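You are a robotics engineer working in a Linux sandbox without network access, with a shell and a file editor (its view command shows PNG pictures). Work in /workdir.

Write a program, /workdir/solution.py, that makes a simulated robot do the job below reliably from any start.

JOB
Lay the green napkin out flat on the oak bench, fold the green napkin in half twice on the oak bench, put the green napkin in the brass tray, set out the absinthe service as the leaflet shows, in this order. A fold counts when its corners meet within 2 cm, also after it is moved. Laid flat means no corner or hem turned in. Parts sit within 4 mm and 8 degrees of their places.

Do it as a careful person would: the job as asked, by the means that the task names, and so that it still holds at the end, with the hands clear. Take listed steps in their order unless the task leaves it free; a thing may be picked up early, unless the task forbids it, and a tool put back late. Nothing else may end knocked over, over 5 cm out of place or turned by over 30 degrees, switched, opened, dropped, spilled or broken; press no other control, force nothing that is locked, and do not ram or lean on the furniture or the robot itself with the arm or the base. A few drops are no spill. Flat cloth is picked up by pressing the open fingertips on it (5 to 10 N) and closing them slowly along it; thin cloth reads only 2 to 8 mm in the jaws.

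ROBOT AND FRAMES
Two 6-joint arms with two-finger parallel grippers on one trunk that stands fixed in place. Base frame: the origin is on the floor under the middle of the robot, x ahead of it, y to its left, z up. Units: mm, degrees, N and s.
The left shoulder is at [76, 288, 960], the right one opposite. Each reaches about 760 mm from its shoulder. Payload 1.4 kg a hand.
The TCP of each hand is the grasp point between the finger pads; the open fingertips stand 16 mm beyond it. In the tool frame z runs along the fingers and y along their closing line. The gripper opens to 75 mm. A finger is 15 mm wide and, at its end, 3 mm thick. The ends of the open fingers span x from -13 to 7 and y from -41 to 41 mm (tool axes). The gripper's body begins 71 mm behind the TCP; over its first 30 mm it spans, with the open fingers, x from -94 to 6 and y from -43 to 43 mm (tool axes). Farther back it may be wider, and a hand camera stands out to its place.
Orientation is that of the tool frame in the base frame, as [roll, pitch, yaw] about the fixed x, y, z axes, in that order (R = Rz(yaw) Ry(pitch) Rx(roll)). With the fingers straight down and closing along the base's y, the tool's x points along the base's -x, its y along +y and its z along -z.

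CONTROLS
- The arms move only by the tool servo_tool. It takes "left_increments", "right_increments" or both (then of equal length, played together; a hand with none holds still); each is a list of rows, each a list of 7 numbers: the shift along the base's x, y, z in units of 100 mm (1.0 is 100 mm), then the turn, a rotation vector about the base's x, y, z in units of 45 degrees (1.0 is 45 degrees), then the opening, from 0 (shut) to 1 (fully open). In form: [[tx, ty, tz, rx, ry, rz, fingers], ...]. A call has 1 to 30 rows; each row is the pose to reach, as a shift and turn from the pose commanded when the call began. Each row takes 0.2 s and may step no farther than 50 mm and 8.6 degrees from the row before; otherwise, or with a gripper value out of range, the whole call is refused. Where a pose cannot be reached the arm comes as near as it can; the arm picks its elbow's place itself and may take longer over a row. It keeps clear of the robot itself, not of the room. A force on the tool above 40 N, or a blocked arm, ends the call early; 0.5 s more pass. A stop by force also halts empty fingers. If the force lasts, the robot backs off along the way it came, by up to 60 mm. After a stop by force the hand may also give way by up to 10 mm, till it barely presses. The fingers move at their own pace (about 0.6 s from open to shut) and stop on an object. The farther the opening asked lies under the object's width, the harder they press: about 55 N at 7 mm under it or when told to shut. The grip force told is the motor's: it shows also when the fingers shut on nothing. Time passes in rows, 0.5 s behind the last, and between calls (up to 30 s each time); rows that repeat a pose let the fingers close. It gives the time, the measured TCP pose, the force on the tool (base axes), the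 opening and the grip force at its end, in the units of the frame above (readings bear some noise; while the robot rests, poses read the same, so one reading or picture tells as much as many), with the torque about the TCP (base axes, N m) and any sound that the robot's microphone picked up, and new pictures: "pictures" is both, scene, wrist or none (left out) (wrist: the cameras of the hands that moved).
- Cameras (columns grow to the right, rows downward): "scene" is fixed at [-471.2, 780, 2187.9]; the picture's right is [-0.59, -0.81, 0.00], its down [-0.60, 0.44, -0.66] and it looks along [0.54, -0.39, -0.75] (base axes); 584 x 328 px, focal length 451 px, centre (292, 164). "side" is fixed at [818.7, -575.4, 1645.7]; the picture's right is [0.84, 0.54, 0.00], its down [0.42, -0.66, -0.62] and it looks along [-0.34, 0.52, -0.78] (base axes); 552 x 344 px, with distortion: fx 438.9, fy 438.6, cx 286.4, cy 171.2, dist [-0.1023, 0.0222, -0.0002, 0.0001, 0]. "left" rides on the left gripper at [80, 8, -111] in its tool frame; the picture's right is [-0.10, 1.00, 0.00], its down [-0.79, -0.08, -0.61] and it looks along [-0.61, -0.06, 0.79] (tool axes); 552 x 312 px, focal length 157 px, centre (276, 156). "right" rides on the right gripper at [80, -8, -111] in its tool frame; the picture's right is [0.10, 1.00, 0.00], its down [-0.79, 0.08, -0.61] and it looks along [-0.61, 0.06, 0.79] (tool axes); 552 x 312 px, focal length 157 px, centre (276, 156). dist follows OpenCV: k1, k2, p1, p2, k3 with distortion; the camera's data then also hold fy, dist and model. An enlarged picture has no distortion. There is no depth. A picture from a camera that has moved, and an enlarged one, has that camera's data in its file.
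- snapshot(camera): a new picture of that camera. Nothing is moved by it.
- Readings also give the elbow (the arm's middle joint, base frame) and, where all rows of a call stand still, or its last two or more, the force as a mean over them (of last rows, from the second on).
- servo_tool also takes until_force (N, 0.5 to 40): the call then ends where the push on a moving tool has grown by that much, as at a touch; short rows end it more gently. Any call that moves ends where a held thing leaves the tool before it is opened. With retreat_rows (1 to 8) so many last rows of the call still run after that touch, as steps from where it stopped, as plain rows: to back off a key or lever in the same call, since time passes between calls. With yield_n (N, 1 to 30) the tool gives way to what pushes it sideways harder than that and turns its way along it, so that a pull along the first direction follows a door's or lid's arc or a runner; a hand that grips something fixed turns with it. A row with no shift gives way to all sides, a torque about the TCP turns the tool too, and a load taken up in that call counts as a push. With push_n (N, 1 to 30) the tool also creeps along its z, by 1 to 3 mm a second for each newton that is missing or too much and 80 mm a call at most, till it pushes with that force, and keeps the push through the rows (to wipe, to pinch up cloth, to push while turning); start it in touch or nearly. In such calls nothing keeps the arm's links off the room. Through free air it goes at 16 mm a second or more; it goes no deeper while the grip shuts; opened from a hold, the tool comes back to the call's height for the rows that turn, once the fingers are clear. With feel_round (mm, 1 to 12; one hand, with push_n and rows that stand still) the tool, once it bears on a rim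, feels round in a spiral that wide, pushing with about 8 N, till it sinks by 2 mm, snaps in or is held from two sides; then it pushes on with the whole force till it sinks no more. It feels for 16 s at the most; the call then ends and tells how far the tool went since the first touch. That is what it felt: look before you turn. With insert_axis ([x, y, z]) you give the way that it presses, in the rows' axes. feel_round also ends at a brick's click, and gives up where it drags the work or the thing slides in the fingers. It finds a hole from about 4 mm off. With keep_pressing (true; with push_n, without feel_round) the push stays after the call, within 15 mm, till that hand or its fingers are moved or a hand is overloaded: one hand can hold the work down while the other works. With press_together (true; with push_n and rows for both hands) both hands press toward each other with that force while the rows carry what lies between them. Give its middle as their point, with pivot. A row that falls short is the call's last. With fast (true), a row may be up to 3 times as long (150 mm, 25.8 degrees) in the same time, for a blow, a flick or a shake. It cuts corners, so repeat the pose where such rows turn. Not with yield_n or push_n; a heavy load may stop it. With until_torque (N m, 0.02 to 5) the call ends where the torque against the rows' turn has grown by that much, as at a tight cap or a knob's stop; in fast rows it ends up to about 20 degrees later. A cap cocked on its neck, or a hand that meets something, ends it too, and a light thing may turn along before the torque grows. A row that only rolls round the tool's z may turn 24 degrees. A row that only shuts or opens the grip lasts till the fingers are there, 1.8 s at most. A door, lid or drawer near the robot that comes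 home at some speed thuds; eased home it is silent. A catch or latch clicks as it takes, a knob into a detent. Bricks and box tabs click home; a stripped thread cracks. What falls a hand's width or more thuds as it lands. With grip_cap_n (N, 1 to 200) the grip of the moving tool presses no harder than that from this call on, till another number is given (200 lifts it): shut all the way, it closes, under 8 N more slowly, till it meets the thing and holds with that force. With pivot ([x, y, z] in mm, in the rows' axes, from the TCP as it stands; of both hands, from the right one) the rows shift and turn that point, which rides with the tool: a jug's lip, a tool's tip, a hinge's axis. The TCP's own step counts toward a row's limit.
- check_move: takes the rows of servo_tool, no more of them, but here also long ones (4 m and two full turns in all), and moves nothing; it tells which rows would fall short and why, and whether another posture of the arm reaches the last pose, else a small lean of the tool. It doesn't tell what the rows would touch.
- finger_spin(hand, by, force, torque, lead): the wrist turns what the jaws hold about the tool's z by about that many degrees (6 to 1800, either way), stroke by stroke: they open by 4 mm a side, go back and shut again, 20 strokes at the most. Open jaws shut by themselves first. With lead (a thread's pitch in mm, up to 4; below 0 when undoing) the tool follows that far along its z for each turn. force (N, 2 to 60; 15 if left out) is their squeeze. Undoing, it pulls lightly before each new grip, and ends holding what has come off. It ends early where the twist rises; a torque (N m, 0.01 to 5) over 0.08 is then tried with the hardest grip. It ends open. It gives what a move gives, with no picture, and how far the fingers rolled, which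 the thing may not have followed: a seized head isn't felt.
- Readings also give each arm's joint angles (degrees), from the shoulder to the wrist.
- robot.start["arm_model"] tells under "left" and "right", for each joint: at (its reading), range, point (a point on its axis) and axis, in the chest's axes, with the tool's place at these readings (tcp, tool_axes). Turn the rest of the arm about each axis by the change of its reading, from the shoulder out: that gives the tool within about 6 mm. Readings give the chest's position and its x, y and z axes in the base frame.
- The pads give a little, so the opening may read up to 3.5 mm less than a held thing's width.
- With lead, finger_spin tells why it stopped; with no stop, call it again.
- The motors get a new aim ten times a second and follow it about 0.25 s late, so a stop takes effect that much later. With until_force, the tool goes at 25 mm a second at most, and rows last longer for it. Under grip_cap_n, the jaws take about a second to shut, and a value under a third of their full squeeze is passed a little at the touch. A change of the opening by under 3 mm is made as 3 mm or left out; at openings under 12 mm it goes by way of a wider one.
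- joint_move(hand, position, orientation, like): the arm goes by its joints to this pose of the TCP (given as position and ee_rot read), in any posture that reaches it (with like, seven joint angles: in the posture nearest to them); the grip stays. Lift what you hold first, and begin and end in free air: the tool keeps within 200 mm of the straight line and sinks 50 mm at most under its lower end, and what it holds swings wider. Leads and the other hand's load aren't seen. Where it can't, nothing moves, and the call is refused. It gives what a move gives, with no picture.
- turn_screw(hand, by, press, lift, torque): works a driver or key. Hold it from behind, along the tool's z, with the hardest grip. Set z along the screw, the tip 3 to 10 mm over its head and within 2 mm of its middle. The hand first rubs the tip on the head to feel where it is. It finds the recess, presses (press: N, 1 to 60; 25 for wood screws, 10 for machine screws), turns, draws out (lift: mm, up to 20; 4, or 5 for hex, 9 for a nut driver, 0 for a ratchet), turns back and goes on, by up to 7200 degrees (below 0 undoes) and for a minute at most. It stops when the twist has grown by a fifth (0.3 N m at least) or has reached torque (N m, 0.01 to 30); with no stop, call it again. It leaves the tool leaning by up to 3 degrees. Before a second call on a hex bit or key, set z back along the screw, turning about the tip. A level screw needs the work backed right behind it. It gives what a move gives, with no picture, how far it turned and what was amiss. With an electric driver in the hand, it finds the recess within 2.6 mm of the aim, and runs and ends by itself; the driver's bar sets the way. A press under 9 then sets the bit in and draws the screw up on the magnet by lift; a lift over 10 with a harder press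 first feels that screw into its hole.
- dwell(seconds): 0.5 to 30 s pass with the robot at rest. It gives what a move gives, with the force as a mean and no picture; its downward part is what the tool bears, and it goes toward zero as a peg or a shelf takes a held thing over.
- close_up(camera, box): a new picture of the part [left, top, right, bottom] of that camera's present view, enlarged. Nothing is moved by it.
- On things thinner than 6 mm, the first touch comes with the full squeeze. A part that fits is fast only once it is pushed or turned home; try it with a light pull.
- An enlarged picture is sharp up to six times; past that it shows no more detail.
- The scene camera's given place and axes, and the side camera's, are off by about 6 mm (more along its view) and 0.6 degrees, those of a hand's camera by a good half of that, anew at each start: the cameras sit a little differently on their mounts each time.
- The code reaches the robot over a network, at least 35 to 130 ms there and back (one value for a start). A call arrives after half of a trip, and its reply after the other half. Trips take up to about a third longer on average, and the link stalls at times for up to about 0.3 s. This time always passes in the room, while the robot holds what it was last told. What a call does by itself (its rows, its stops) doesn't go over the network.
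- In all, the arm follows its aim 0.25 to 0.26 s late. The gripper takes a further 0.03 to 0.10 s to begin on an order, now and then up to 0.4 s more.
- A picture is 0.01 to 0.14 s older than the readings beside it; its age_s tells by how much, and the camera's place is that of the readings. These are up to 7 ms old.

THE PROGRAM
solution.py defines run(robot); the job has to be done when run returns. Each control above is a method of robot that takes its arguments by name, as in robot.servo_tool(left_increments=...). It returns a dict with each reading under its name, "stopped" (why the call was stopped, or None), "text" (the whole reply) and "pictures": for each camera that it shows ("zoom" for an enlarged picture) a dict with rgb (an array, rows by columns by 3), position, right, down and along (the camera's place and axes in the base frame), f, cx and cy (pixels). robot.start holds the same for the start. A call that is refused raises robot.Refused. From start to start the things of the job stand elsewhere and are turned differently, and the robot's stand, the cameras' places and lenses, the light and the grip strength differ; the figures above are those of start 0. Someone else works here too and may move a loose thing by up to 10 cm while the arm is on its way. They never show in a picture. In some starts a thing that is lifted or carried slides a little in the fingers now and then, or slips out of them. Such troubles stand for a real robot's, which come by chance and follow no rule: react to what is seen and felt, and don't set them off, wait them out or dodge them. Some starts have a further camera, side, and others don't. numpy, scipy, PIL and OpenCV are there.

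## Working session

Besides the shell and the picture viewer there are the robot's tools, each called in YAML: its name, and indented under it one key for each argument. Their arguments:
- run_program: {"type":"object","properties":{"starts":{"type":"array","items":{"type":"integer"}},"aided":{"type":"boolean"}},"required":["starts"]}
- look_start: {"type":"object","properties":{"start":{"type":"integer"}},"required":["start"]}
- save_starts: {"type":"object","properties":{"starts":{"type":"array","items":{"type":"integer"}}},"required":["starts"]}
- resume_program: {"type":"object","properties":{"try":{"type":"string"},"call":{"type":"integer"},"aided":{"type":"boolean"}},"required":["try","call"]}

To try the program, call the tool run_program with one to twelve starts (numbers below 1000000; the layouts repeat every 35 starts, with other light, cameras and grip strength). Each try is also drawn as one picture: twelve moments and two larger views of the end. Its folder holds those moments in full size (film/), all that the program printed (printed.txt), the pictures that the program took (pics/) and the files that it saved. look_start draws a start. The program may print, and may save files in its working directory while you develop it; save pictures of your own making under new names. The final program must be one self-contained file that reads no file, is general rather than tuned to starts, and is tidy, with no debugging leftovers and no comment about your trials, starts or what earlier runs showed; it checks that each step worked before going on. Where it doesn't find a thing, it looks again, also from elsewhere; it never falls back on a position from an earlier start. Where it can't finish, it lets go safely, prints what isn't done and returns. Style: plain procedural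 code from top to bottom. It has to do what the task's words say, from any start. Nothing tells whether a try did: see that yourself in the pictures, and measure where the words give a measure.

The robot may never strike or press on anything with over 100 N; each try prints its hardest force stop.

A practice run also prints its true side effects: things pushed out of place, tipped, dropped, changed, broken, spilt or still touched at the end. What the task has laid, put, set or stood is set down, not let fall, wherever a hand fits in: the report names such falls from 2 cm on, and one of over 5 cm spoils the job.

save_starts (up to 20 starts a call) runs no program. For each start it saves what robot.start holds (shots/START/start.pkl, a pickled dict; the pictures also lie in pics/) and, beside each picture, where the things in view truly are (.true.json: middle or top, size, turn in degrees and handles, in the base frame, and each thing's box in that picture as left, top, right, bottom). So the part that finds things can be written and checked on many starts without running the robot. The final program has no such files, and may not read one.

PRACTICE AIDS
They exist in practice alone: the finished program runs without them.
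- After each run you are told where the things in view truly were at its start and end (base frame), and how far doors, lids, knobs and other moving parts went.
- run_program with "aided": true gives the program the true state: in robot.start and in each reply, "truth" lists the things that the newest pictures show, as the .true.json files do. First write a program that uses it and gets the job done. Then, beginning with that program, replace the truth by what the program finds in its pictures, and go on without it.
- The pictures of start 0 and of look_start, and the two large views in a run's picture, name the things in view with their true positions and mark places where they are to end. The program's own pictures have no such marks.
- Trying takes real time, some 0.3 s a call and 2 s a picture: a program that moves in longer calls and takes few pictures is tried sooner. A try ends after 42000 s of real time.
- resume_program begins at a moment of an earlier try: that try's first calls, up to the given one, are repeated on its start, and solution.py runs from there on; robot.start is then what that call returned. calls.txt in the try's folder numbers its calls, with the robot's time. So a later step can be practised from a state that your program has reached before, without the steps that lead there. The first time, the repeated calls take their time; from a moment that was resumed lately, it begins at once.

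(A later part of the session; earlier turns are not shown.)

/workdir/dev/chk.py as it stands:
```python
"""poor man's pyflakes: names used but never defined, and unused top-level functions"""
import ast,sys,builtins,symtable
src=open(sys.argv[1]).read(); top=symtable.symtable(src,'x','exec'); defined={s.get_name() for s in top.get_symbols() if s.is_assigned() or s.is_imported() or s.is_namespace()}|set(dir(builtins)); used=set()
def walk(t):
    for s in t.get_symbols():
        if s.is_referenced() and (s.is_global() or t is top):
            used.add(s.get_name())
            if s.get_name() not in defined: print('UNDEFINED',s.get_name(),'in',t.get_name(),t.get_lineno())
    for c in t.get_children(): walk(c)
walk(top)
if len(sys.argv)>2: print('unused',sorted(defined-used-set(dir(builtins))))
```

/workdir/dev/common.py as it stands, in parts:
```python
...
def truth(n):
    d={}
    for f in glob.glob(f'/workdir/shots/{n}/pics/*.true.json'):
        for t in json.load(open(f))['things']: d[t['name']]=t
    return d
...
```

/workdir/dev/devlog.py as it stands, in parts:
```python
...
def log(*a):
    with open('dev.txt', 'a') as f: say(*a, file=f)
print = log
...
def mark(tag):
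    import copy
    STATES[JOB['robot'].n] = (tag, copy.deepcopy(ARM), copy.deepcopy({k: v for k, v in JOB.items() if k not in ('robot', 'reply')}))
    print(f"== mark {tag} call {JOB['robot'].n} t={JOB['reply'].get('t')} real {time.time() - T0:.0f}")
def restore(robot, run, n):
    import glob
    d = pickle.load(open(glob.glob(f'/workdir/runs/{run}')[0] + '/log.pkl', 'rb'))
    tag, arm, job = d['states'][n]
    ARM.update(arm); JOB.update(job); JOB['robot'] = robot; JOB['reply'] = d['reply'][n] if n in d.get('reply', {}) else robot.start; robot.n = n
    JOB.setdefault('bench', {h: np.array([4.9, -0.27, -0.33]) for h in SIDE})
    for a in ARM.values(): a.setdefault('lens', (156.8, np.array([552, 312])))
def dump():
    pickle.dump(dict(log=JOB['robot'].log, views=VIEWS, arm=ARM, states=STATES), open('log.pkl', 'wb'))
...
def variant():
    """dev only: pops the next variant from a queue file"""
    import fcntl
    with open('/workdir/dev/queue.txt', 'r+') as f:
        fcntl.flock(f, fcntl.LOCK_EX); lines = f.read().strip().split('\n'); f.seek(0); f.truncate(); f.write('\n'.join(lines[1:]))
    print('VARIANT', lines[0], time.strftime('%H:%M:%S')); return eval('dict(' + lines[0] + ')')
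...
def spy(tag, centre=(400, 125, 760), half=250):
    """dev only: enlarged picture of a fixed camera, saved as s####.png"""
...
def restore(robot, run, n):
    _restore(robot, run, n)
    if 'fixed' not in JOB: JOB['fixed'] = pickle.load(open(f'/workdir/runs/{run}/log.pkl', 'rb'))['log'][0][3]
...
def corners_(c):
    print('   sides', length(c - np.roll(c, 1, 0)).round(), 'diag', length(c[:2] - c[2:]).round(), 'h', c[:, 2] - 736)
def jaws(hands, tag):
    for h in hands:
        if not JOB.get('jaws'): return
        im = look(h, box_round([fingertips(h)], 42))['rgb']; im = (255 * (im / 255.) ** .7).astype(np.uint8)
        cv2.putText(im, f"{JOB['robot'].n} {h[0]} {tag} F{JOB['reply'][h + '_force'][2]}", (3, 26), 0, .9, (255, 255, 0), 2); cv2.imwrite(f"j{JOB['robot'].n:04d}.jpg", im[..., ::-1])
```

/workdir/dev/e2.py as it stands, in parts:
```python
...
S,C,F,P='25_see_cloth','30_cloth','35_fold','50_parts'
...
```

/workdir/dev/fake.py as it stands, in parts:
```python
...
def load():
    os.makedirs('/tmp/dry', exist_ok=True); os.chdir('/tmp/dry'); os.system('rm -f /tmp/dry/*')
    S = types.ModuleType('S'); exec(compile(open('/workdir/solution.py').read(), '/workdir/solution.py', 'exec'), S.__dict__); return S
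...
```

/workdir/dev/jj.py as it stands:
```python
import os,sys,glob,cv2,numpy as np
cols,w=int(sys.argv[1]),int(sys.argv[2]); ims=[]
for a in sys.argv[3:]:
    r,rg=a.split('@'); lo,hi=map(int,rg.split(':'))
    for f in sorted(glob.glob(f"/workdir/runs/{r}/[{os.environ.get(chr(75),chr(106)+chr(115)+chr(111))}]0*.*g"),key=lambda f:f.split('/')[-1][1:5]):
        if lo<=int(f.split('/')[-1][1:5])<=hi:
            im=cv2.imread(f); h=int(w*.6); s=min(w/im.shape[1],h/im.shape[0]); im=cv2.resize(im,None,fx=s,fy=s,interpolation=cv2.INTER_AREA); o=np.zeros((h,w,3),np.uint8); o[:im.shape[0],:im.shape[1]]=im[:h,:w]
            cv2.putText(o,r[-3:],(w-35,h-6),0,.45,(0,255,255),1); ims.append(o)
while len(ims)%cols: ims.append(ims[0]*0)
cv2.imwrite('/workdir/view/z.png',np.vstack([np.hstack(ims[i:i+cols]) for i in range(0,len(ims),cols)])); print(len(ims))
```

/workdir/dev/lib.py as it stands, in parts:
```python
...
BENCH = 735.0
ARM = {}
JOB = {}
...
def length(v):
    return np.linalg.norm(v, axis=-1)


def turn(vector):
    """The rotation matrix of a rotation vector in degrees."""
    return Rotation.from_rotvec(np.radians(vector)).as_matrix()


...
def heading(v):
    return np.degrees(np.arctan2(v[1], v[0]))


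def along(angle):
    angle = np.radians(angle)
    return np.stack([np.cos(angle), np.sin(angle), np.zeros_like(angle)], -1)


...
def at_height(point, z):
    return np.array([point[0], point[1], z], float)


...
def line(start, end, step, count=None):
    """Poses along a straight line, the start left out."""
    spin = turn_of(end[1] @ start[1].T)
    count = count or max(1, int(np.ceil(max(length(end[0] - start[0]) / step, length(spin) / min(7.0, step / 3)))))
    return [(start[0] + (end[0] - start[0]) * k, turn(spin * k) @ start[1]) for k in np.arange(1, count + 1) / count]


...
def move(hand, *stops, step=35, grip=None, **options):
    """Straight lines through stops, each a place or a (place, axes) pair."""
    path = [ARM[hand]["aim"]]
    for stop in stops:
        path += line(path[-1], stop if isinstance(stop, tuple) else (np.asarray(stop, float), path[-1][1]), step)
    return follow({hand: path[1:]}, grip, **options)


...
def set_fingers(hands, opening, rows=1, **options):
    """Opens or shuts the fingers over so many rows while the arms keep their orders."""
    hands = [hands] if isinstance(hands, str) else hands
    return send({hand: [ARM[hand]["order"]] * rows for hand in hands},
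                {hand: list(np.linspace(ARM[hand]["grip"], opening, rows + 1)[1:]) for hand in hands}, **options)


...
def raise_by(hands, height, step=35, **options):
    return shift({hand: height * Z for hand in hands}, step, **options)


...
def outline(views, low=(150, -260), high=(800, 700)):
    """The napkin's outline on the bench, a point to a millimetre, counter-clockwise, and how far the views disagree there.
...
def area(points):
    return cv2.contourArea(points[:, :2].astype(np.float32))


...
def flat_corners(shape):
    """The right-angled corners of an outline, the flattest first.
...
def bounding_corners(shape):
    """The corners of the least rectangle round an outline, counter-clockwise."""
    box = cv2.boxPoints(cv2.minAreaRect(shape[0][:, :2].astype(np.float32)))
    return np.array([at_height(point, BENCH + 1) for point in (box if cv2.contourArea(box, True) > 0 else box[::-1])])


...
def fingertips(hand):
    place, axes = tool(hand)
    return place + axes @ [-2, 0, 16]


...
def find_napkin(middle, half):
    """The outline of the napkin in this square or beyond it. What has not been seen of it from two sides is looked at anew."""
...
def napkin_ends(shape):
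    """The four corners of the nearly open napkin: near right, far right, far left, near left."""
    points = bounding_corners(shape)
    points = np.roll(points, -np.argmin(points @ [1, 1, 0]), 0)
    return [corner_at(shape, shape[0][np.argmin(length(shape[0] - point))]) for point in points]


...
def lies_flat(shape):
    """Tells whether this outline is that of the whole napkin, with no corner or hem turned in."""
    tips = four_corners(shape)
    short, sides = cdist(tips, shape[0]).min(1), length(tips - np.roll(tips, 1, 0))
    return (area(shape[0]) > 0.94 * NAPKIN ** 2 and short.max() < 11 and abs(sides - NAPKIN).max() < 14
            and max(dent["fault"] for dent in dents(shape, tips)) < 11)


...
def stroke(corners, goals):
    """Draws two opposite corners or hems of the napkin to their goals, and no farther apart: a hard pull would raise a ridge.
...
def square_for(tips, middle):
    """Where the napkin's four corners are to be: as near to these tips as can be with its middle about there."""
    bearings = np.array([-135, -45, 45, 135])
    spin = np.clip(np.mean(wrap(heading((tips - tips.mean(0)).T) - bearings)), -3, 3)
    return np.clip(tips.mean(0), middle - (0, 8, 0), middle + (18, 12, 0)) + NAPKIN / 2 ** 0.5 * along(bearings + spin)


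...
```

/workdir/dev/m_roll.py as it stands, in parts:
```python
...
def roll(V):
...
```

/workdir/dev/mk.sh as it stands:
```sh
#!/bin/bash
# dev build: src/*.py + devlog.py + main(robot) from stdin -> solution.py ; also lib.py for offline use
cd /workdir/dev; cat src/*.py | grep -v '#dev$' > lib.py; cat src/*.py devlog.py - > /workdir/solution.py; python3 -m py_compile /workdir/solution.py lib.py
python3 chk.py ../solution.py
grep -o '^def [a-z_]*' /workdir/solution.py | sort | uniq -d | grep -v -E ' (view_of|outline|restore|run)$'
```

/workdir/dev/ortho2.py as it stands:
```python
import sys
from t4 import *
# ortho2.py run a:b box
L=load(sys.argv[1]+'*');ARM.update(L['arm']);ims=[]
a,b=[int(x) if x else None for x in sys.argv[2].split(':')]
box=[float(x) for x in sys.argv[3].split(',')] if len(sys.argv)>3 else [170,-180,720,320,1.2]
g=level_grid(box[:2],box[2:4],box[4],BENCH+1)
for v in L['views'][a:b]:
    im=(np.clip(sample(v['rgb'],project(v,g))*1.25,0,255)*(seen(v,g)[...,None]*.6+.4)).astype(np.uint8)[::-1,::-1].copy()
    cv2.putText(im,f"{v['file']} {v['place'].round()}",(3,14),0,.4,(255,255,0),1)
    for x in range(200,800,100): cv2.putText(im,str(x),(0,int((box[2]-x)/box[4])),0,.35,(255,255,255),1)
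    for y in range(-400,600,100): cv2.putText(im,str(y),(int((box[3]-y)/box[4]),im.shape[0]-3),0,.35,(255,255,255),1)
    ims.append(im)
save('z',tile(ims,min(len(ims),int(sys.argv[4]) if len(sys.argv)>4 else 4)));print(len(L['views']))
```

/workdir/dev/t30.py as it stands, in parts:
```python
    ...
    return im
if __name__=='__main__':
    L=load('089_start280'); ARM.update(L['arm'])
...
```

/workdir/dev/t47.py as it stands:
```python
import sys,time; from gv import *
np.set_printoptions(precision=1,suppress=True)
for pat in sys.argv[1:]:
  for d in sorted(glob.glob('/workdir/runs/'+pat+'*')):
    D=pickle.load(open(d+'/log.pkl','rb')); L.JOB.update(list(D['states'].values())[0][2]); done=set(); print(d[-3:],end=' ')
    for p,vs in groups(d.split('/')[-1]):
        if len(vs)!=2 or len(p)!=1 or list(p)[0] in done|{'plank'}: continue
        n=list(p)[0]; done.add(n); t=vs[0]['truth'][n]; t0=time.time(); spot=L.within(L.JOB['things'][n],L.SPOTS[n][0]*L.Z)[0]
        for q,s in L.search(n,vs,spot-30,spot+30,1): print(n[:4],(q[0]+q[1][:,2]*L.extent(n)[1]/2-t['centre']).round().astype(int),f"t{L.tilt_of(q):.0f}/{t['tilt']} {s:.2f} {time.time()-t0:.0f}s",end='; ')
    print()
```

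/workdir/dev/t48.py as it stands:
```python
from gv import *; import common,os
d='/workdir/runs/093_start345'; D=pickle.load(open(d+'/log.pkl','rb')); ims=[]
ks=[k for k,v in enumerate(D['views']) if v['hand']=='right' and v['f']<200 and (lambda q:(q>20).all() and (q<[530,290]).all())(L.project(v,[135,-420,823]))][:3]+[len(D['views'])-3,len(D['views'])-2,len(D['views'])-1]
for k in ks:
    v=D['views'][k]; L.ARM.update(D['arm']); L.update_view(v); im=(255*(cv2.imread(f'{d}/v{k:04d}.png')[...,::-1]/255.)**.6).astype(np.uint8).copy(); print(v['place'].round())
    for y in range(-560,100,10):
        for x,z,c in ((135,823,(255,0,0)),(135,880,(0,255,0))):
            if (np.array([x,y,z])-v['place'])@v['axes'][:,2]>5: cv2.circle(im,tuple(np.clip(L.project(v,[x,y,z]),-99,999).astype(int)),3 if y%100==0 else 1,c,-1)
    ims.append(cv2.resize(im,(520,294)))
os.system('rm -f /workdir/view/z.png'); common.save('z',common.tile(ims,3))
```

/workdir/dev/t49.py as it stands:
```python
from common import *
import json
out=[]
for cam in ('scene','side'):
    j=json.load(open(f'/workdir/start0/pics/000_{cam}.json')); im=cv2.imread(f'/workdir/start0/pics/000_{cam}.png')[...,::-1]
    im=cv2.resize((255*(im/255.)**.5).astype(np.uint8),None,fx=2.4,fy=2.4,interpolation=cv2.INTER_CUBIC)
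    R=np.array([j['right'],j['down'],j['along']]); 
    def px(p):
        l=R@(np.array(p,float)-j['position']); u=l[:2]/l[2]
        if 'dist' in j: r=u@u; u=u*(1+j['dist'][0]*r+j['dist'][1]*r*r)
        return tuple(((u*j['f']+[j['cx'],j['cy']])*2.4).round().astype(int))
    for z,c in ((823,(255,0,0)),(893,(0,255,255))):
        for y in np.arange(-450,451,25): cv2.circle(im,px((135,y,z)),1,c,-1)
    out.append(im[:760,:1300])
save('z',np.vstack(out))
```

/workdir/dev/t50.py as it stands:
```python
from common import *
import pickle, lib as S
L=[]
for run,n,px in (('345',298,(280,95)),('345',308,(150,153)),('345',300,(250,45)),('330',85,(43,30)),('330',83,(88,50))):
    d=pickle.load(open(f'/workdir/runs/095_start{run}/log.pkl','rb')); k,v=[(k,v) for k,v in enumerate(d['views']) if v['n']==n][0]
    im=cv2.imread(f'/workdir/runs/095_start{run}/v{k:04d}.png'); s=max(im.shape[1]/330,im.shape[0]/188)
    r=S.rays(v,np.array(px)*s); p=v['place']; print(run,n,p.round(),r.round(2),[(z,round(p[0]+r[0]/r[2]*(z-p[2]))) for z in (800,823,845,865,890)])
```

View /workdir/view/z.png

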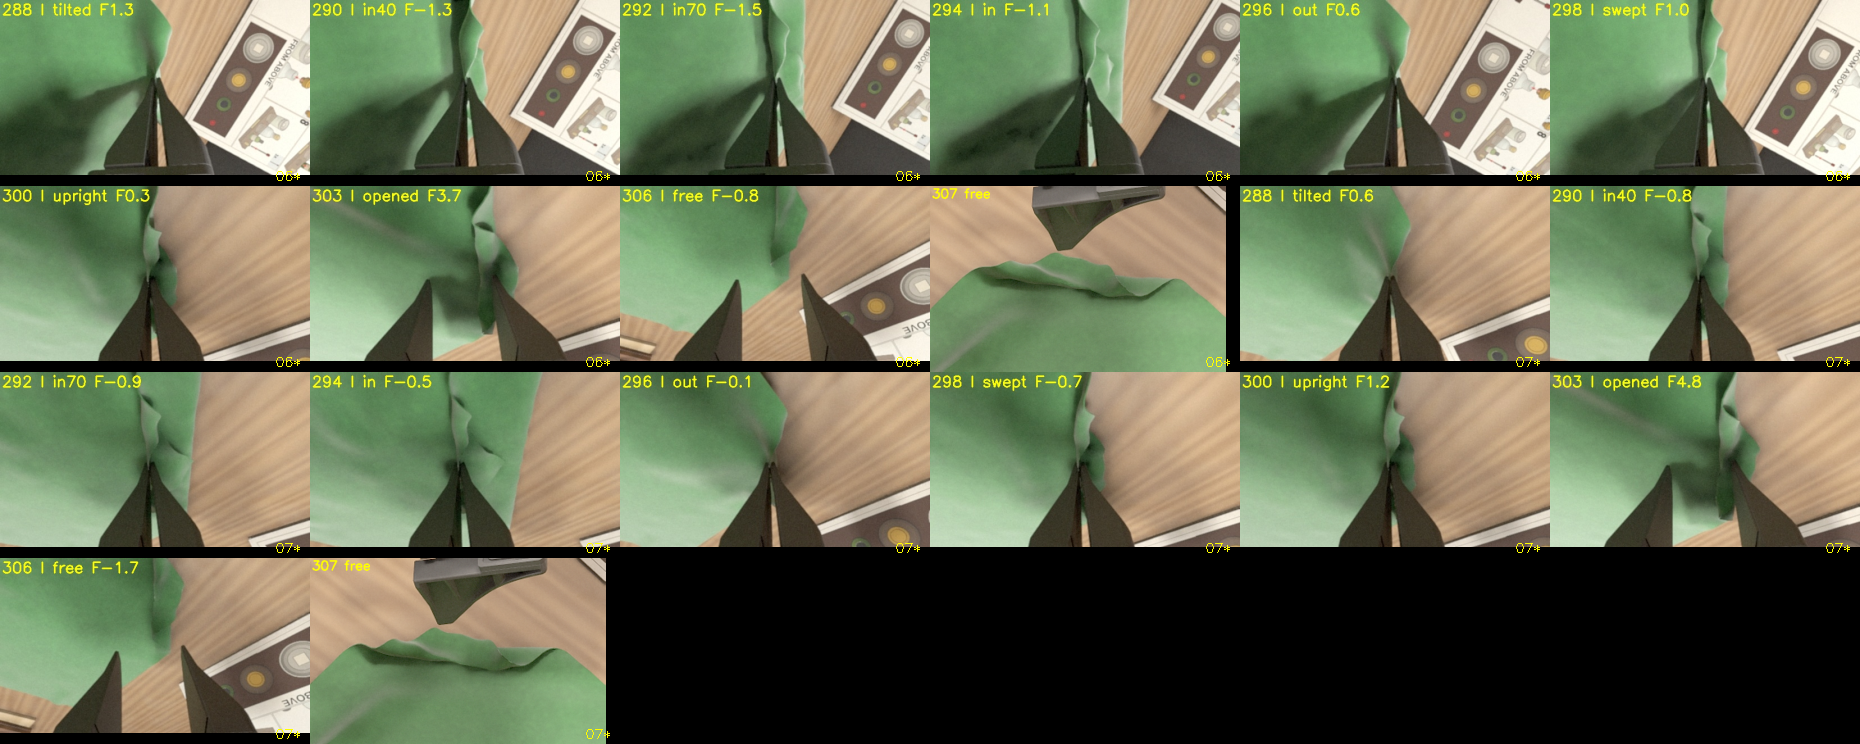

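```bash
cd /workdir/dev; cat > m_t2.py <<'E'
def side(tag, hand='left'):
    jaws([hand], tag); t = JOB['robot'].truth['green napkin']
    c = np.array(t['own_corners']); d = c[3] + (10, 9, 0) - fingertips(hand); log(tag, JOB['robot'].n, 'tips', fingertips(hand).round(), 'out', round(d @ along(45)), 'up', round(d[2]), 'diag', length(c[:2] - c[2:]).round(), ARM[hand]['opening'])
def main(robot):
    restore(robot, '104_start397', 286); hand = 'left'; inward = -135; v = variant(); T = 0
    place, axes = ARM[hand]['aim']; f = at_height(place + 16 * axes[:, 2], BENCH)
    def at(way, height, tilt=0):
        a = turn(tilt * along(inward + 90)) @ axes
        return f + way * along(inward) + height * Z - 16 * a[:, 2], a
    move(hand, at(15, 22), at(40, 16), at(70, 10), at(85, 8), at(v['back'], 6), step=8, free=False); side('in')
    set_fingers(hand, 20); raise_by([hand], 50, free=False); side('released'); spy('released', at_height(fingertips(hand), 740), 120); mark('released')
    ends = napkin_ends(JOB['shape']); middle = np.array([430, JOB['lane'], BENCH]); goals = square_for(np.roll(bounding_corners(JOB['shape']), -np.argmin(bounding_corners(JOB['shape']) @ [1, 1, 0]), 0), middle)
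    stroke({'left': dict(tip=f + (v['back'] - 42) * along(inward), inward=inward, sharp=True), 'right': ends[0]}, {'left': goals[2], 'right': goals[0]})
    side('stroked'); corners_(spy('stroked', at_height(fingertips(hand), 740), 120)); mark('stroked')
    shape = find_napkin(middle, 210); log(napkin_ends(shape)[2]); lies_flat(shape)
E
./mk.sh < m_t2.py; printf 'back=70\n' > queue.txt
```

```text
(no output)
```

resume_program:
  try: "104_start397"
  call: 286
  aided: true

```text
start 397: the program ran to its end; ended at 766 s after 43 calls; force stops 0; side effects: none; picture: runs/108_start397/film.png
truly, at the start (base frame, mm): green napkin middle [499.0, 104.0, 758.0], its own corners [[436.0, 115.0, 736.0], [488.0, -4.0, 736.0], [492.0, 109.0, 806.0], [510.0, 226.0, 736.0]], 18% lying open; oak bench top [587.0, 220.0, 735.0], turned -90.0 degrees; linen tray top [393.0, 393.0, 739.0], turned -65.0 degrees; walnut serving plank middle [502.0, -284.0, 766.0], turned -98.0 degrees; reservoir glass middle [402.0, -166.0, 789.0], turned -92.0 degrees; small carafe middle [385.0, -250.0, 800.0], turned -136.0 degrees; absinthe miniature middle [267.0, -246.0, 784.0], turned 146.0 degrees; dripper bowl middle [288.0, -116.0, 754.0], turned -153.0 degrees; absinthe sugar cube middle [359.0, -334.0, 752.0], turned -178.0 degrees; carafe stopper middle [252.0, -350.0, 759.0], turned -88.0 degrees; stirrer middle [351.0, -371.0, 803.0], turned -92.0 degrees; absinthe board middle [384.0, -260.0, 753.0], turned -92.0 degrees; brass tray middle [393.0, 393.0, 746.0], turned -65.0 degrees
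truly, at the end (base frame, mm): green napkin middle [428.0, 125.0, 736.0], its own corners [[258.0, 310.0, 736.0], [234.0, -58.0, 736.0], [603.0, -59.0, 736.0], [617.0, 301.0, 736.0]], 95% lying open; oak bench top [587.0, 220.0, 735.0], turned -90.0 degrees; linen tray top [369.0, 480.0, 739.0], turned -61.0 degrees; walnut serving plank middle [502.0, -284.0, 766.0], turned -98.0 degrees; reservoir glass middle [402.0, -166.0, 789.0], turned -92.0 degrees; small carafe middle [385.0, -250.0, 800.0], turned -136.0 degrees; absinthe miniature middle [267.0, -246.0, 784.0], turned 146.0 degrees; dripper bowl middle [314.0, -185.0, 756.0], turned 166.0 degrees; absinthe sugar cube middle [359.0, -334.0, 752.0], turned -178.0 degrees; carafe stopper middle [252.0, -350.0, 759.0], turned -88.0 degrees; stirrer middle [350.0, -371.0, 803.0], turned -92.0 degrees; absinthe board middle [384.0, -260.0, 753.0], turned -92.0 degrees; absinthe leaflet middle [833.0, 368.0, 868.0], turned -96.0 degrees; brass tray middle [369.0, 480.0, 746.0], turned -61.0 degrees
```

```bash
cd /workdir/dev; rm -f ../view/z.png; cat ../runs/108*/dev.txt | cut -c1-150 | grep -v -E "mark"; K=jso python3 jj.py 3 500 '108*@0:700'
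```

```text
VARIANT back=70 08:03:33
in 288 tips [508. 206. 742.] out 36 up 0 diag [520. 404.] 2.0
released 291 tips [509. 205. 792.] out 40 up -56 diag [520. 407.] 19.8
released #292 [[236, 306, 736], [232, -57, 736], [600, -66, 736], [526, 225, 736]] 0.88 751.0
   stroke 11 [83. 74.] left lean 22 body->170 cam->170 q=[10. 48. 92. 18. 90.  0.] 11 [ 4. -2.] right lean 0 body->-180 cam->-92 q=[ 57.  37. 113.  31
   pulled 6 1
stroked 301 tips [614. 297. 790.] out 18 up -54 diag [505. 525.] 0.0
stroked #302 [[258, 310, 736], [234, -58, 736], [603, -59, 736], [617, 301, 736]] 0.95 747.0
   sides [359. 369. 369. 360.] diag [505. 525.] h [0. 0. 0. 0.]
   unseen 13 [621. 303. 736.]
{'tip': array([625.29, 304.31, 736.  ]), 'inward': np.float64(-138.6486053694239), 'fault': np.float64(4.658741677731162), 'sharp': np.True_, 'askew':
   flat? 0.938 [[243.0, -56.0], [613.0, -53.0], [625.0, 304.0], [267.0, 312.0]] [2. 2. 2. 2.] [368. 369. 358. 358.] [12, 1, 1, 4]
9
```

View /workdir/view/z.png

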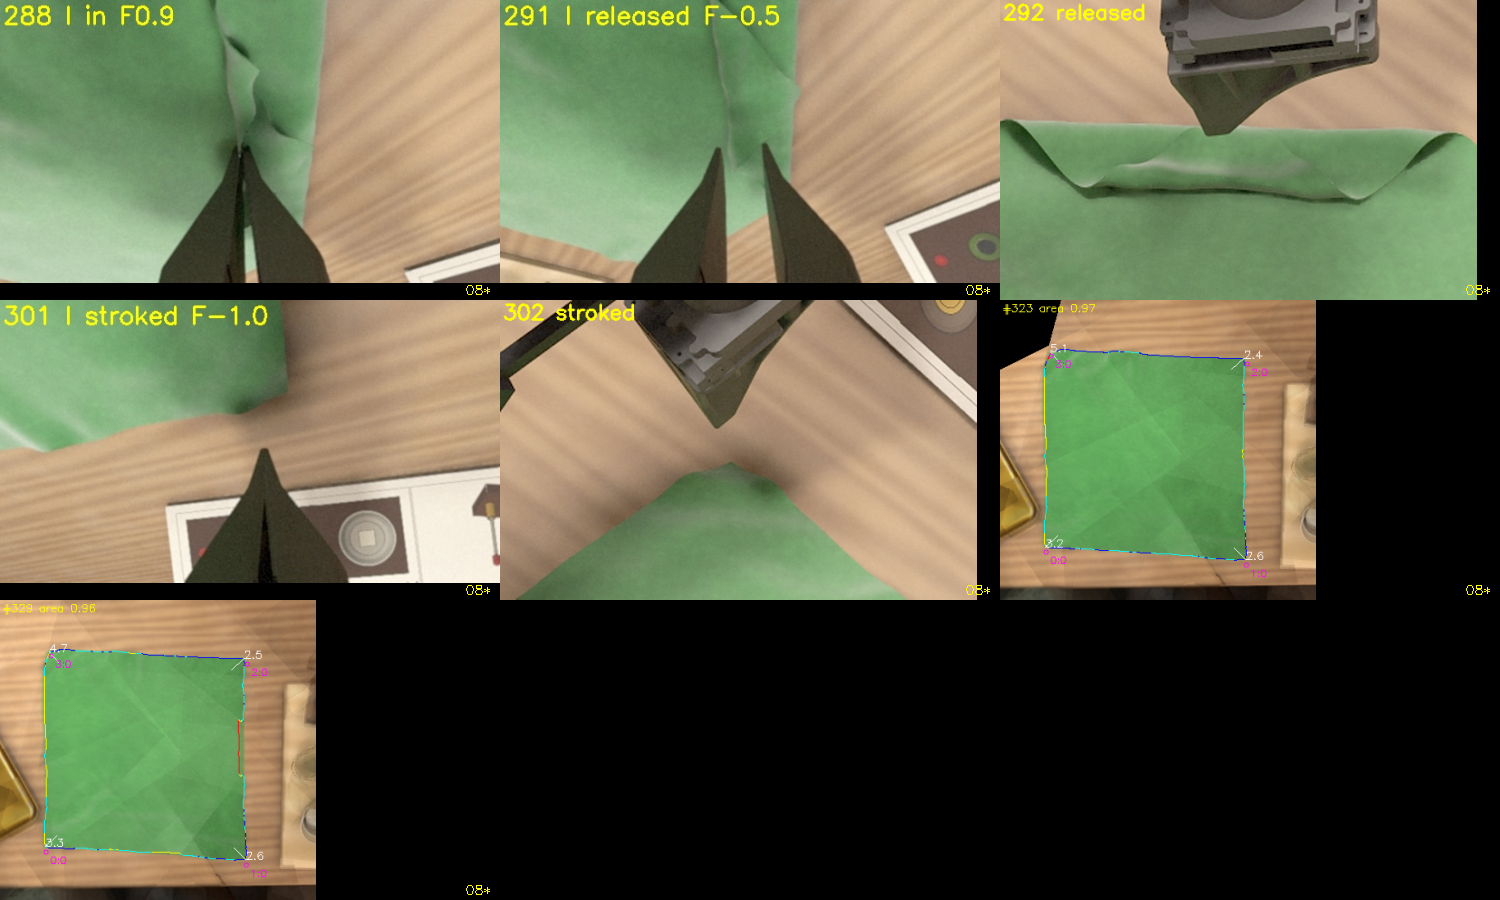

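```bash
cd /workdir/dev; ls *.py | tr '\n' ' ' | cut -c1-1500; cat ot.py | head -30; ls -d ../runs/*/pics | cut -d/ -f3 | cut -d_ -f1 | uniq | tr '\n' ' '; grep -n -A8 "^def view_of" src/20_cam.py
```

```text
ba.py ba2.py base.py both.py bright.py chk.py common.py devlog.py e1.py e2.py e3.py e4.py e5.py e6.py e7.py f2.py f3.py fake.py film.py fo.py gv.py j1.py jj.py kk.py last.py lib.py lv.py m_all.py m_asm.py m_c1.py m_cap.py m_cloth.py m_col.py m_face.py m_feet.py m_h1.py m_jm.py m_roll.py m_t1.py m_t2.py m_tmp.py m_unfold.py m_x.py maps.py mos.py moved.py ortho.py ortho2.py osheet.py ot.py ov.py plog.py pv.py pv2.py pv3.py pv4.py sheet.py sp.py sub.py t1.py t10.py t11.py t12.py t13.py t14.py t15.py t16.py t17.py t18.py t19.py t2.py t20.py t21.py t22.py t23.py t24.py t25.py t26.py t3.py t30.py t31.py t32.py t33.py t34.py t35.py t4.py t40.py t41.py t42.py t43.py t43b.py t44.py t45.py t46.py t47.py t48.py t49.py t5.py t50.py t6.py t7.py t8.py t9.py t_dry.py t_first.py t_first2.py t_meet.py t_meet2.py t_op.py t_op2.py t_pin.py t_time.py ts.py 
# ot.py cols width RUN@slice ... : outline pictures
import glob, cv2, numpy as np, sys
cols, w = int(sys.argv[1]), int(sys.argv[2]); ims=[]
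for a in sys.argv[3:]:
    r, _, s = a.partition('@'); fs = sorted(glob.glob(f'/workdir/runs/{r}/o0*.png'))
    for f in (eval(f'fs[{s or ":"}]') if ':' in s or not s else [fs[int(k)] for k in s.split(',')]):
        im=cv2.imread(f); im=(255*(im/255.)**.75).astype(np.uint8); cv2.putText(im,r.split('start')[-1],(300,22),0,.8,(0,255,255),2); ims.append(cv2.resize(im,(w,int(w*im.shape[0]/im.shape[1])),interpolation=cv2.INTER_AREA))
ims+=[ims[0]*0]*(-len(ims)%cols)
cv2.imwrite('/workdir/view/z.png', np.vstack([np.hstack(ims[k:k+cols]) for k in range(0,len(ims),cols)]))
090 093 094 095 096 097 098 099 100 101 102 103 104 105 106 107 108 13:def view_of(hand, picture):
14-    """A picture of a hand's camera, taken at rest, with its true pose."""
15-    arm, other = ARM[hand], other_hand(hand)
16-    return update_view(dict(hand=hand, q=true_joints(hand) - arm["offset"], play=np.zeros(6), rgb=picture["rgb"], f=picture["f"],
17-                            opening=arm["opening"], centre=np.array([picture["cx"], picture["cy"]]) - 0.5, other=balls(other, *tool(other))))
18-
19-
20-def look(hand, points=None):
21-    """A picture from a hand, enlarged to just show these points if some are given."""
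```

```bash
cd /workdir/dev; cat > mkshapes.py <<'E'
import glob,re,sys,pickle,os
from lib import *
D=pickle.load(open('shapes.pkl','rb')) if os.path.exists('shapes.pkl') else {}
for pat in sys.argv[1:]:
  for d in sorted(glob.glob('../runs/'+pat+'*')):
    L=open(d+'/dev.txt').read().split('\n'); P=pickle.load(open(d+'/log.pkl','rb'))
    tag,arm,job=list(P['states'].values())[-1]; ARM.update(arm); JOB.update(job)
    os_=sorted(int(f[-8:-4]) for f in glob.glob(d+'/o*.png'))
    for l in L:
      m=re.match(r'(free|stroked|untucked) #(\d+) (\[\[.*\]\]) ([\d.]+)',l)
      if not m or float(m[4])<0.6: continue
      a=int(m[2]); e=[n for n in os_ if n>a]
      if not e: continue
      n=e[0]
      for k in e[1:]:
        if k-n<10: n=k
      V=[dict(v,rgb=cv2.imread(f"{d}/pics/{v['n']:03d}_zoom.png")[...,::-1]) for v in P['views'] if a<v['n']<=n]
      sh=outline(V)
      if sh: D[d[8:11]+'_'+d[17:],n]=dict(shape=sh,truth=np.array(eval(m[3]),float),open=float(m[4]),kind=m[1],lane=JOB['lane'],front=JOB['front'])
pickle.dump(D,open('shapes.pkl','wb')); print(len(D))
E
time python3 mkshapes.py 100 101 102
```

```text
[ WARN:0@0.356] global loadsave.cpp:275 findDecoder imread_('../runs/100_start350/pics/179_zoom.png'): can't open/read file: check file path/integrity
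Traceback (most recent call last):
  File "/workdir/dev/mkshapes.py", line 17, in <module>
    V=[dict(v,rgb=cv2.imread(f"{d}/pics/{v['n']:03d}_zoom.png")[...,::-1]) for v in P['views'] if a<v['n']<=n]
                  ~~~~~~~~~~~~~~~~~~~~~~~~~~~~~~~~~~~~~~~~~~~~~^^^^^^^^^^
TypeError: 'NoneType' object is not subscriptable

real	0m0.537s
user	0m0.656s
sys	0m0.047s
```

```bash
cd /workdir/dev; ls ../runs/100_start350/pics | grep png | sed -n '60,75p' | tr '\n' ' '; python3 -c "
import pickle
P=pickle.load(open('../runs/100_start350/log.pkl','rb')); print([v['n'] for v in P['views']][50:75]); print([(i,l[0]) for i,l in enumerate(P['log'][:200]) if l[0] not in('servo_tool','close_up','snapshot')])"; grep -n "pics" t47.py t48.py t49.py t50.py ortho2.py | head -5
```

```text
209_zoom.png 212_zoom.png 214_zoom.png 216_zoom.png 218_zoom.png 223_zoom.png 226_zoom.png 228_zoom.png 231_zoom.png 239_zoom.png 244_zoom.png 246_zoom.png 248_zoom.png 250_zoom.png 255_zoom.png 258_zoom.png [179, 181, 183, 185, 189, 192, 194, 196, 208, 210, 212, 214, 218, 221, 223, 225, 239, 241, 243, 245, 249, 252, 254, 256, 261]
[(0, 'start')]
t49.py:5:    j=json.load(open(f'/workdir/start0/pics/000_{cam}.json')); im=cv2.imread(f'/workdir/start0/pics/000_{cam}.png')[...,::-1]
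```

```bash
cd /workdir/dev; python3 -c "
import pickle,glob
for r in ('100_start350','102_start412'):
  P=pickle.load(open(f'../runs/{r}/log.pkl','rb')); a=[i for i,l in enumerate(P['log']) if l[3] and i]; f=sorted(int(x.split('/')[-1].split('_')[0]) for x in glob.glob(f'../runs/{r}/pics/*.png')); f=[x for x in f if x]; print(len(a),len(f)); print(a[:70]); print(f[:70]); print(a[-5:],f[-5:])"; sed -n 175,185p ../runs/100_start350/calls.txt | cut -c1-100
```

```text
207 207
[2, 3, 5, 6, 8, 9, 11, 12, 14, 15, 17, 18, 20, 21, 23, 24, 26, 27, 29, 30, 32, 33, 35, 36, 39, 41, 43, 45, 47, 49, 51, 53, 55, 58, 64, 66, 73, 75, 78, 80, 83, 85, 93, 96, 99, 101, 103, 106, 125, 130, 132, 134, 136, 165, 168, 176, 179, 181, 183, 185, 189, 192, 194, 196, 204, 208, 210, 212, 214, 218]
[3, 4, 6, 7, 10, 11, 13, 14, 17, 18, 20, 21, 24, 25, 27, 28, 31, 32, 34, 35, 38, 39, 41, 42, 46, 49, 51, 54, 56, 59, 62, 64, 67, 71, 78, 81, 90, 92, 95, 98, 102, 105, 115, 118, 122, 124, 126, 130, 152, 157, 160, 162, 164, 196, 200, 209, 212, 214, 216, 218, 223, 226, 228, 231, 239, 244, 246, 248, 250, 255]
[668, 670, 676, 678, 682] [724, 726, 732, 734, 738]
415 415
[2, 3, 5, 6, 8, 9, 11, 12, 14, 15, 17, 18, 20, 21, 23, 24, 26, 27, 29, 30, 32, 33, 35, 36, 39, 41, 43, 45, 47, 49, 51, 53, 55, 57, 59, 61, 73, 81, 83, 95, 97, 104, 106, 109, 111, 114, 117, 120, 122, 130, 133, 136, 138, 144, 158, 163, 165, 167, 169, 175, 187, 200, 203, 211, 214, 216, 218, 220, 223, 225]
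[3, 4, 6, 7, 10, 11, 13, 14, 17, 18, 20, 21, 24, 25, 27, 28, 31, 32, 34, 35, 38, 39, 41, 42, 46, 49, 51, 54, 56, 59, 62, 64, 67, 69, 72, 74, 89, 98, 101, 115, 117, 126, 128, 131, 134, 138, 141, 145, 147, 157, 160, 164, 166, 173, 188, 194, 196, 198, 200, 207, 220, 234, 237, 246, 249, 251, 254, 256, 259, 261]
[1390, 1392, 1398, 1400, 1404] [1460, 1462, 1468, 1470, 1474]
175 411.4 s servo_tool
176 411.4 s close_up
177 414.9 s servo_tool
178 417.5 s servo_tool
179 417.6 s close_up
180 421.6 s servo_tool
181 421.6 s close_up
182 426.1 s servo_tool
183 426.1 s close_up
184 429.8 s servo_tool
185 429.8 s close_up
```

```bash
cd /workdir/dev; python3 - <<'E'
t=open('mkshapes.py').read()
t=t.replace("    os_=sorted","    F=dict(zip([i for i,l in enumerate(P['log']) if l[3] and i], sorted((x for x in glob.glob(d+'/pics/*.png') if '/000_' not in x), key=lambda x:int(x.split('/')[-1].split('_')[0]))))\n    os_=sorted")
t=t.replace("""cv2.imread(f"{d}/pics/{v['n']:03d}_zoom.png")""","cv2.imread(F[v['n']])")
open('mkshapes.py','w').write(t)
E
time python3 mkshapes.py 100 101 102
cat > t_tuck.py <<'E'
import pickle,sys
from lib import *
D=pickle.load(open('shapes.pkl','rb'))
# frame fit per run from sharp tips
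runs=sorted({k[0] for k in D}); FIT={}
for r in runs:
    A=[];B=[]
    for k,d in D.items():
        if k[0]!=r: continue
        for c in flat_corners(d['shape']):
            j=length(d['truth']-c['tip']).argmin()
            if c['sharp'] and c['fault']<5 and length(d['truth'][j]-c['tip'])<35: A.append(d['truth'][j,:2]);B.append(c['tip'][:2])
    M=cv2.estimateAffinePartial2D(np.float32(A),np.float32(B),method=cv2.LMEDS)[0] if len(A)>3 else np.c_[np.eye(2),np.median(np.array(B)-A,0) if A else (0,0)]
    FIT[r]=M
for k,d in D.items(): d['mine']=np.c_[d['truth'][:,:2]@FIT[k[0]][:,:2].T+FIT[k[0]][:,2],d['truth'][:,2]]
def inside_by(d,p): return cv2.pointPolygonTest(d['shape'][0][:,:2].astype(np.float32),(float(p[0]),float(p[1])),True)
def tile(k,d,marks=(),S=0.42):
    im=np.full((230,230,3),255,np.uint8); c=d['shape'][0].mean(0); px=lambda p:(int(115-(p[1]-c[1])*S),int(120-(p[0]-c[0])*S))
    cv2.fillPoly(im,[np.array([px(p) for p in d['shape'][0]])],(170,220,170))
    for p,g in zip(*d['shape']):
        if g>7: cv2.circle(im,px(p),0,(0,160,255),-1)
    for p in d['mine']: cv2.circle(im,px(p),3,(255,0,0) if p[2]<738 else (0,0,255),-1)
    for p,h in marks: cv2.line(im,px(p),px(p+60*along(h)),(0,0,0),2)
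    cv2.putText(im,f"{k[0][4:]}#{k[1]} {area(d['shape'][0])/375**2:.2f}",(2,13),0,.45,(0,0,0),1); return im
def sheet(ims,cols=8):
    ims=ims+[ims[0]*0]*(-len(ims)%cols); cv2.imwrite('../view/z.png',np.vstack([np.hstack(ims[k:k+cols]) for k in range(0,len(ims),cols)]))
if __name__=='__main__':
    ims=[]
    for k,d in D.items():
        if area(d['shape'][0])>0.72*375**2 and max(inside_by(d,p) for p in d['mine'])>7:
            ims.append(tile(k,d,[(e['tip'],e['inward']) for e in napkin_ends(d['shape']) if not e['sharp']]))
    print(len(ims)); sheet(ims[:56])
E
rm -f ../view/z.png; python3 t_tuck.py
```

```text
202
67
real	1m54.766s
user	1m45.011s
sys	0m13.188s
```

View /workdir/view/z.png

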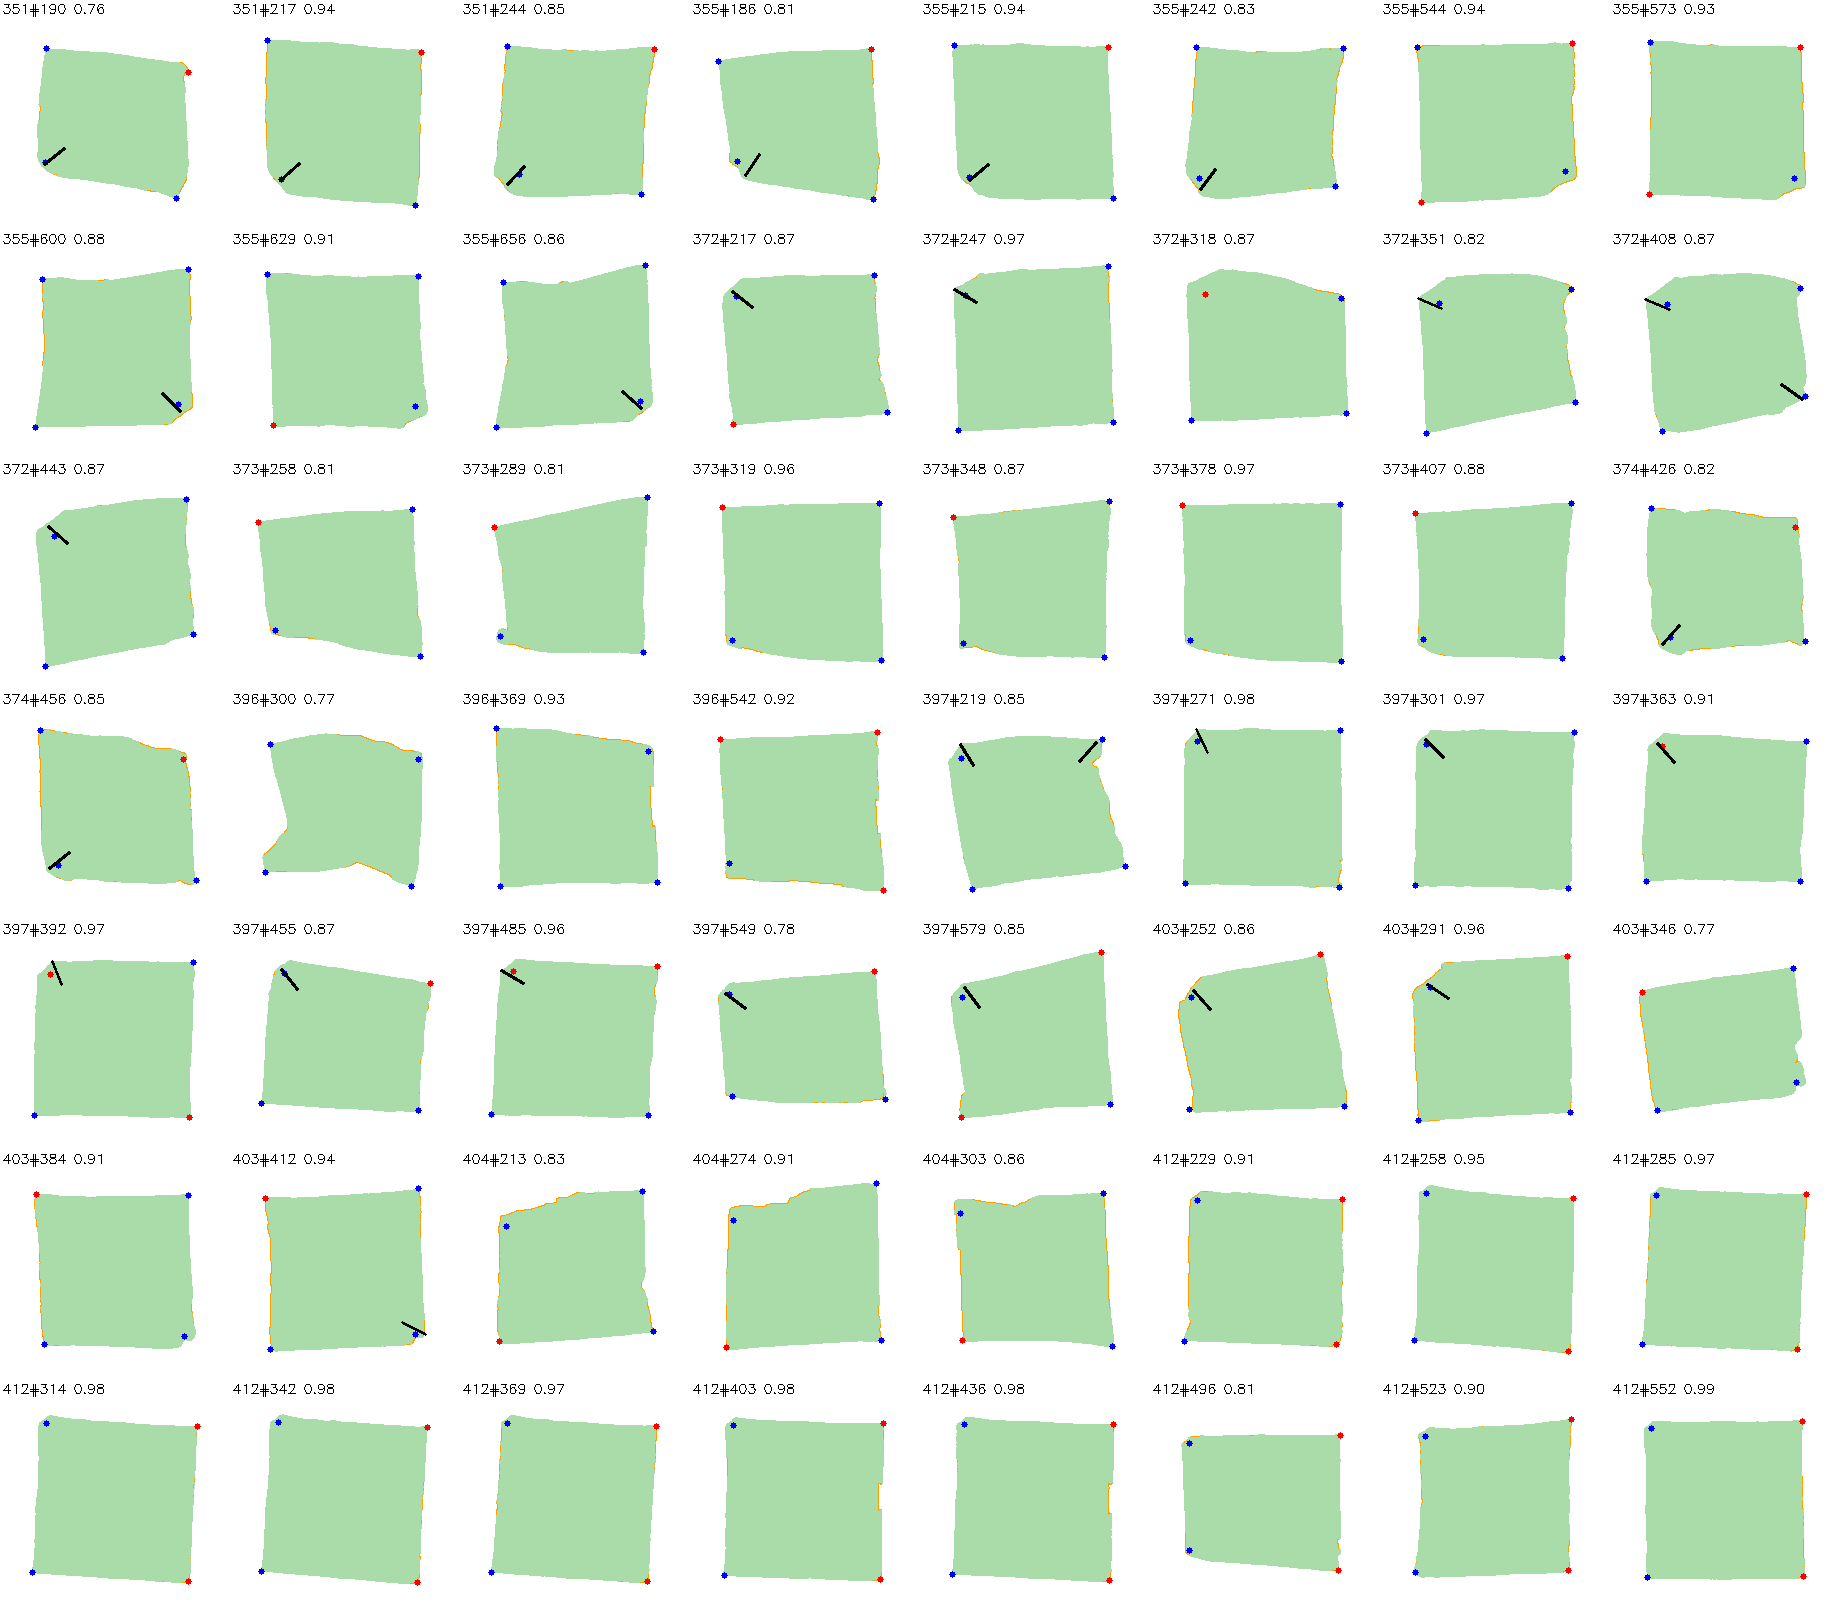

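```bash
cd /workdir/dev; cat > t_tuck2.py <<'E'
from t_tuck import *
def blunt(shape, corner, depths=(6,12,18)):
    P=shape[0]; inward=heading(P.mean(0)-corner)
    foot=P[length(P-corner).argmin()]; near=P[length(P-foot)<110]; inward=heading(near.mean(0)-foot)*0+inward
    u=(near-corner)@along(inward); w=(near-corner)@along(inward+90); u0=u.min()
    return [np.ptp(w[u<u0+d])/2-d for d in depths], near[u<u0+4].mean(0), inward
rows=[]
for k,d in D.items():
    if area(d['shape'][0])<0.72*375**2: continue
    for c in bounding_corners(d['shape']):
        b,foot,inward=blunt(d['shape'],c); p=d['mine'][length(d['mine']-foot).argmin()]
        rows.append((k,b,inside_by(d,p),p[2]-736,foot,inward,d['kind']))
B=np.array([r[1] for r in rows]); I=np.array([r[2] for r in rows])
for j in range(3):
    print('d',j,'whole',np.histogram(B[I<4,j],[-99,2,4,5,6,7,8,9,10,12,15,99])[0],'tucked',np.histogram(B[I>7,j],[-99,2,4,5,6,7,8,9,10,12,15,99])[0])
def zoom(r):
    d=D[r[0]]; im=np.full((150,150,3),255,np.uint8); c=r[4]+25*along(r[5]); px=lambda p:(int(75-(p[1]-c[1])*1.1),int(80-(p[0]-c[0])*1.1))
    cv2.fillPoly(im,[np.array([px(p) for p in d['shape'][0]])],(170,220,170))
    for p,g in zip(*d['shape']):
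        if g>7: cv2.circle(im,px(p),0,(0,160,255),-1)
    for p in d['mine']: cv2.circle(im,px(p),3,(255,0,0) if p[2]<738 else (0,0,255),-1)
    cv2.putText(im,f"{r[0][0][4:]}#{r[0][1]}{r[6][0]} {r[1][1]:.0f} h{r[3]:.0f}",(2,13),0,.45,(0,0,0),1); return im
odd=[r for r in rows if r[1][1]>6.5 and r[2]<7]; miss=[r for r in rows if r[1][1]<=6.5 and r[2]>7]
print(len(odd),len(miss)); sheet([zoom(r) for r in odd]+[np.zeros((150,150,3),np.uint8)]+[zoom(r) for r in miss],12)
E
rm -f ../view/z.png; python3 t_tuck2.py
```

```text
d 0 whole [122 412  85  26  13   9   4   2   4   1   5] tucked [ 0  6  7  3  2  2  3  2 11 15 17]
d 1 whole [173 297  98  55  22   8   8   6   4   2  10] tucked [ 1  1  1  2  2  4  2  4  9 15 27]
d 2 whole [218 251  89  52  21  14   9   4  10   5  10] tucked [ 1  2  2  0  0  3  2  4 16  8 30]
49 5
```

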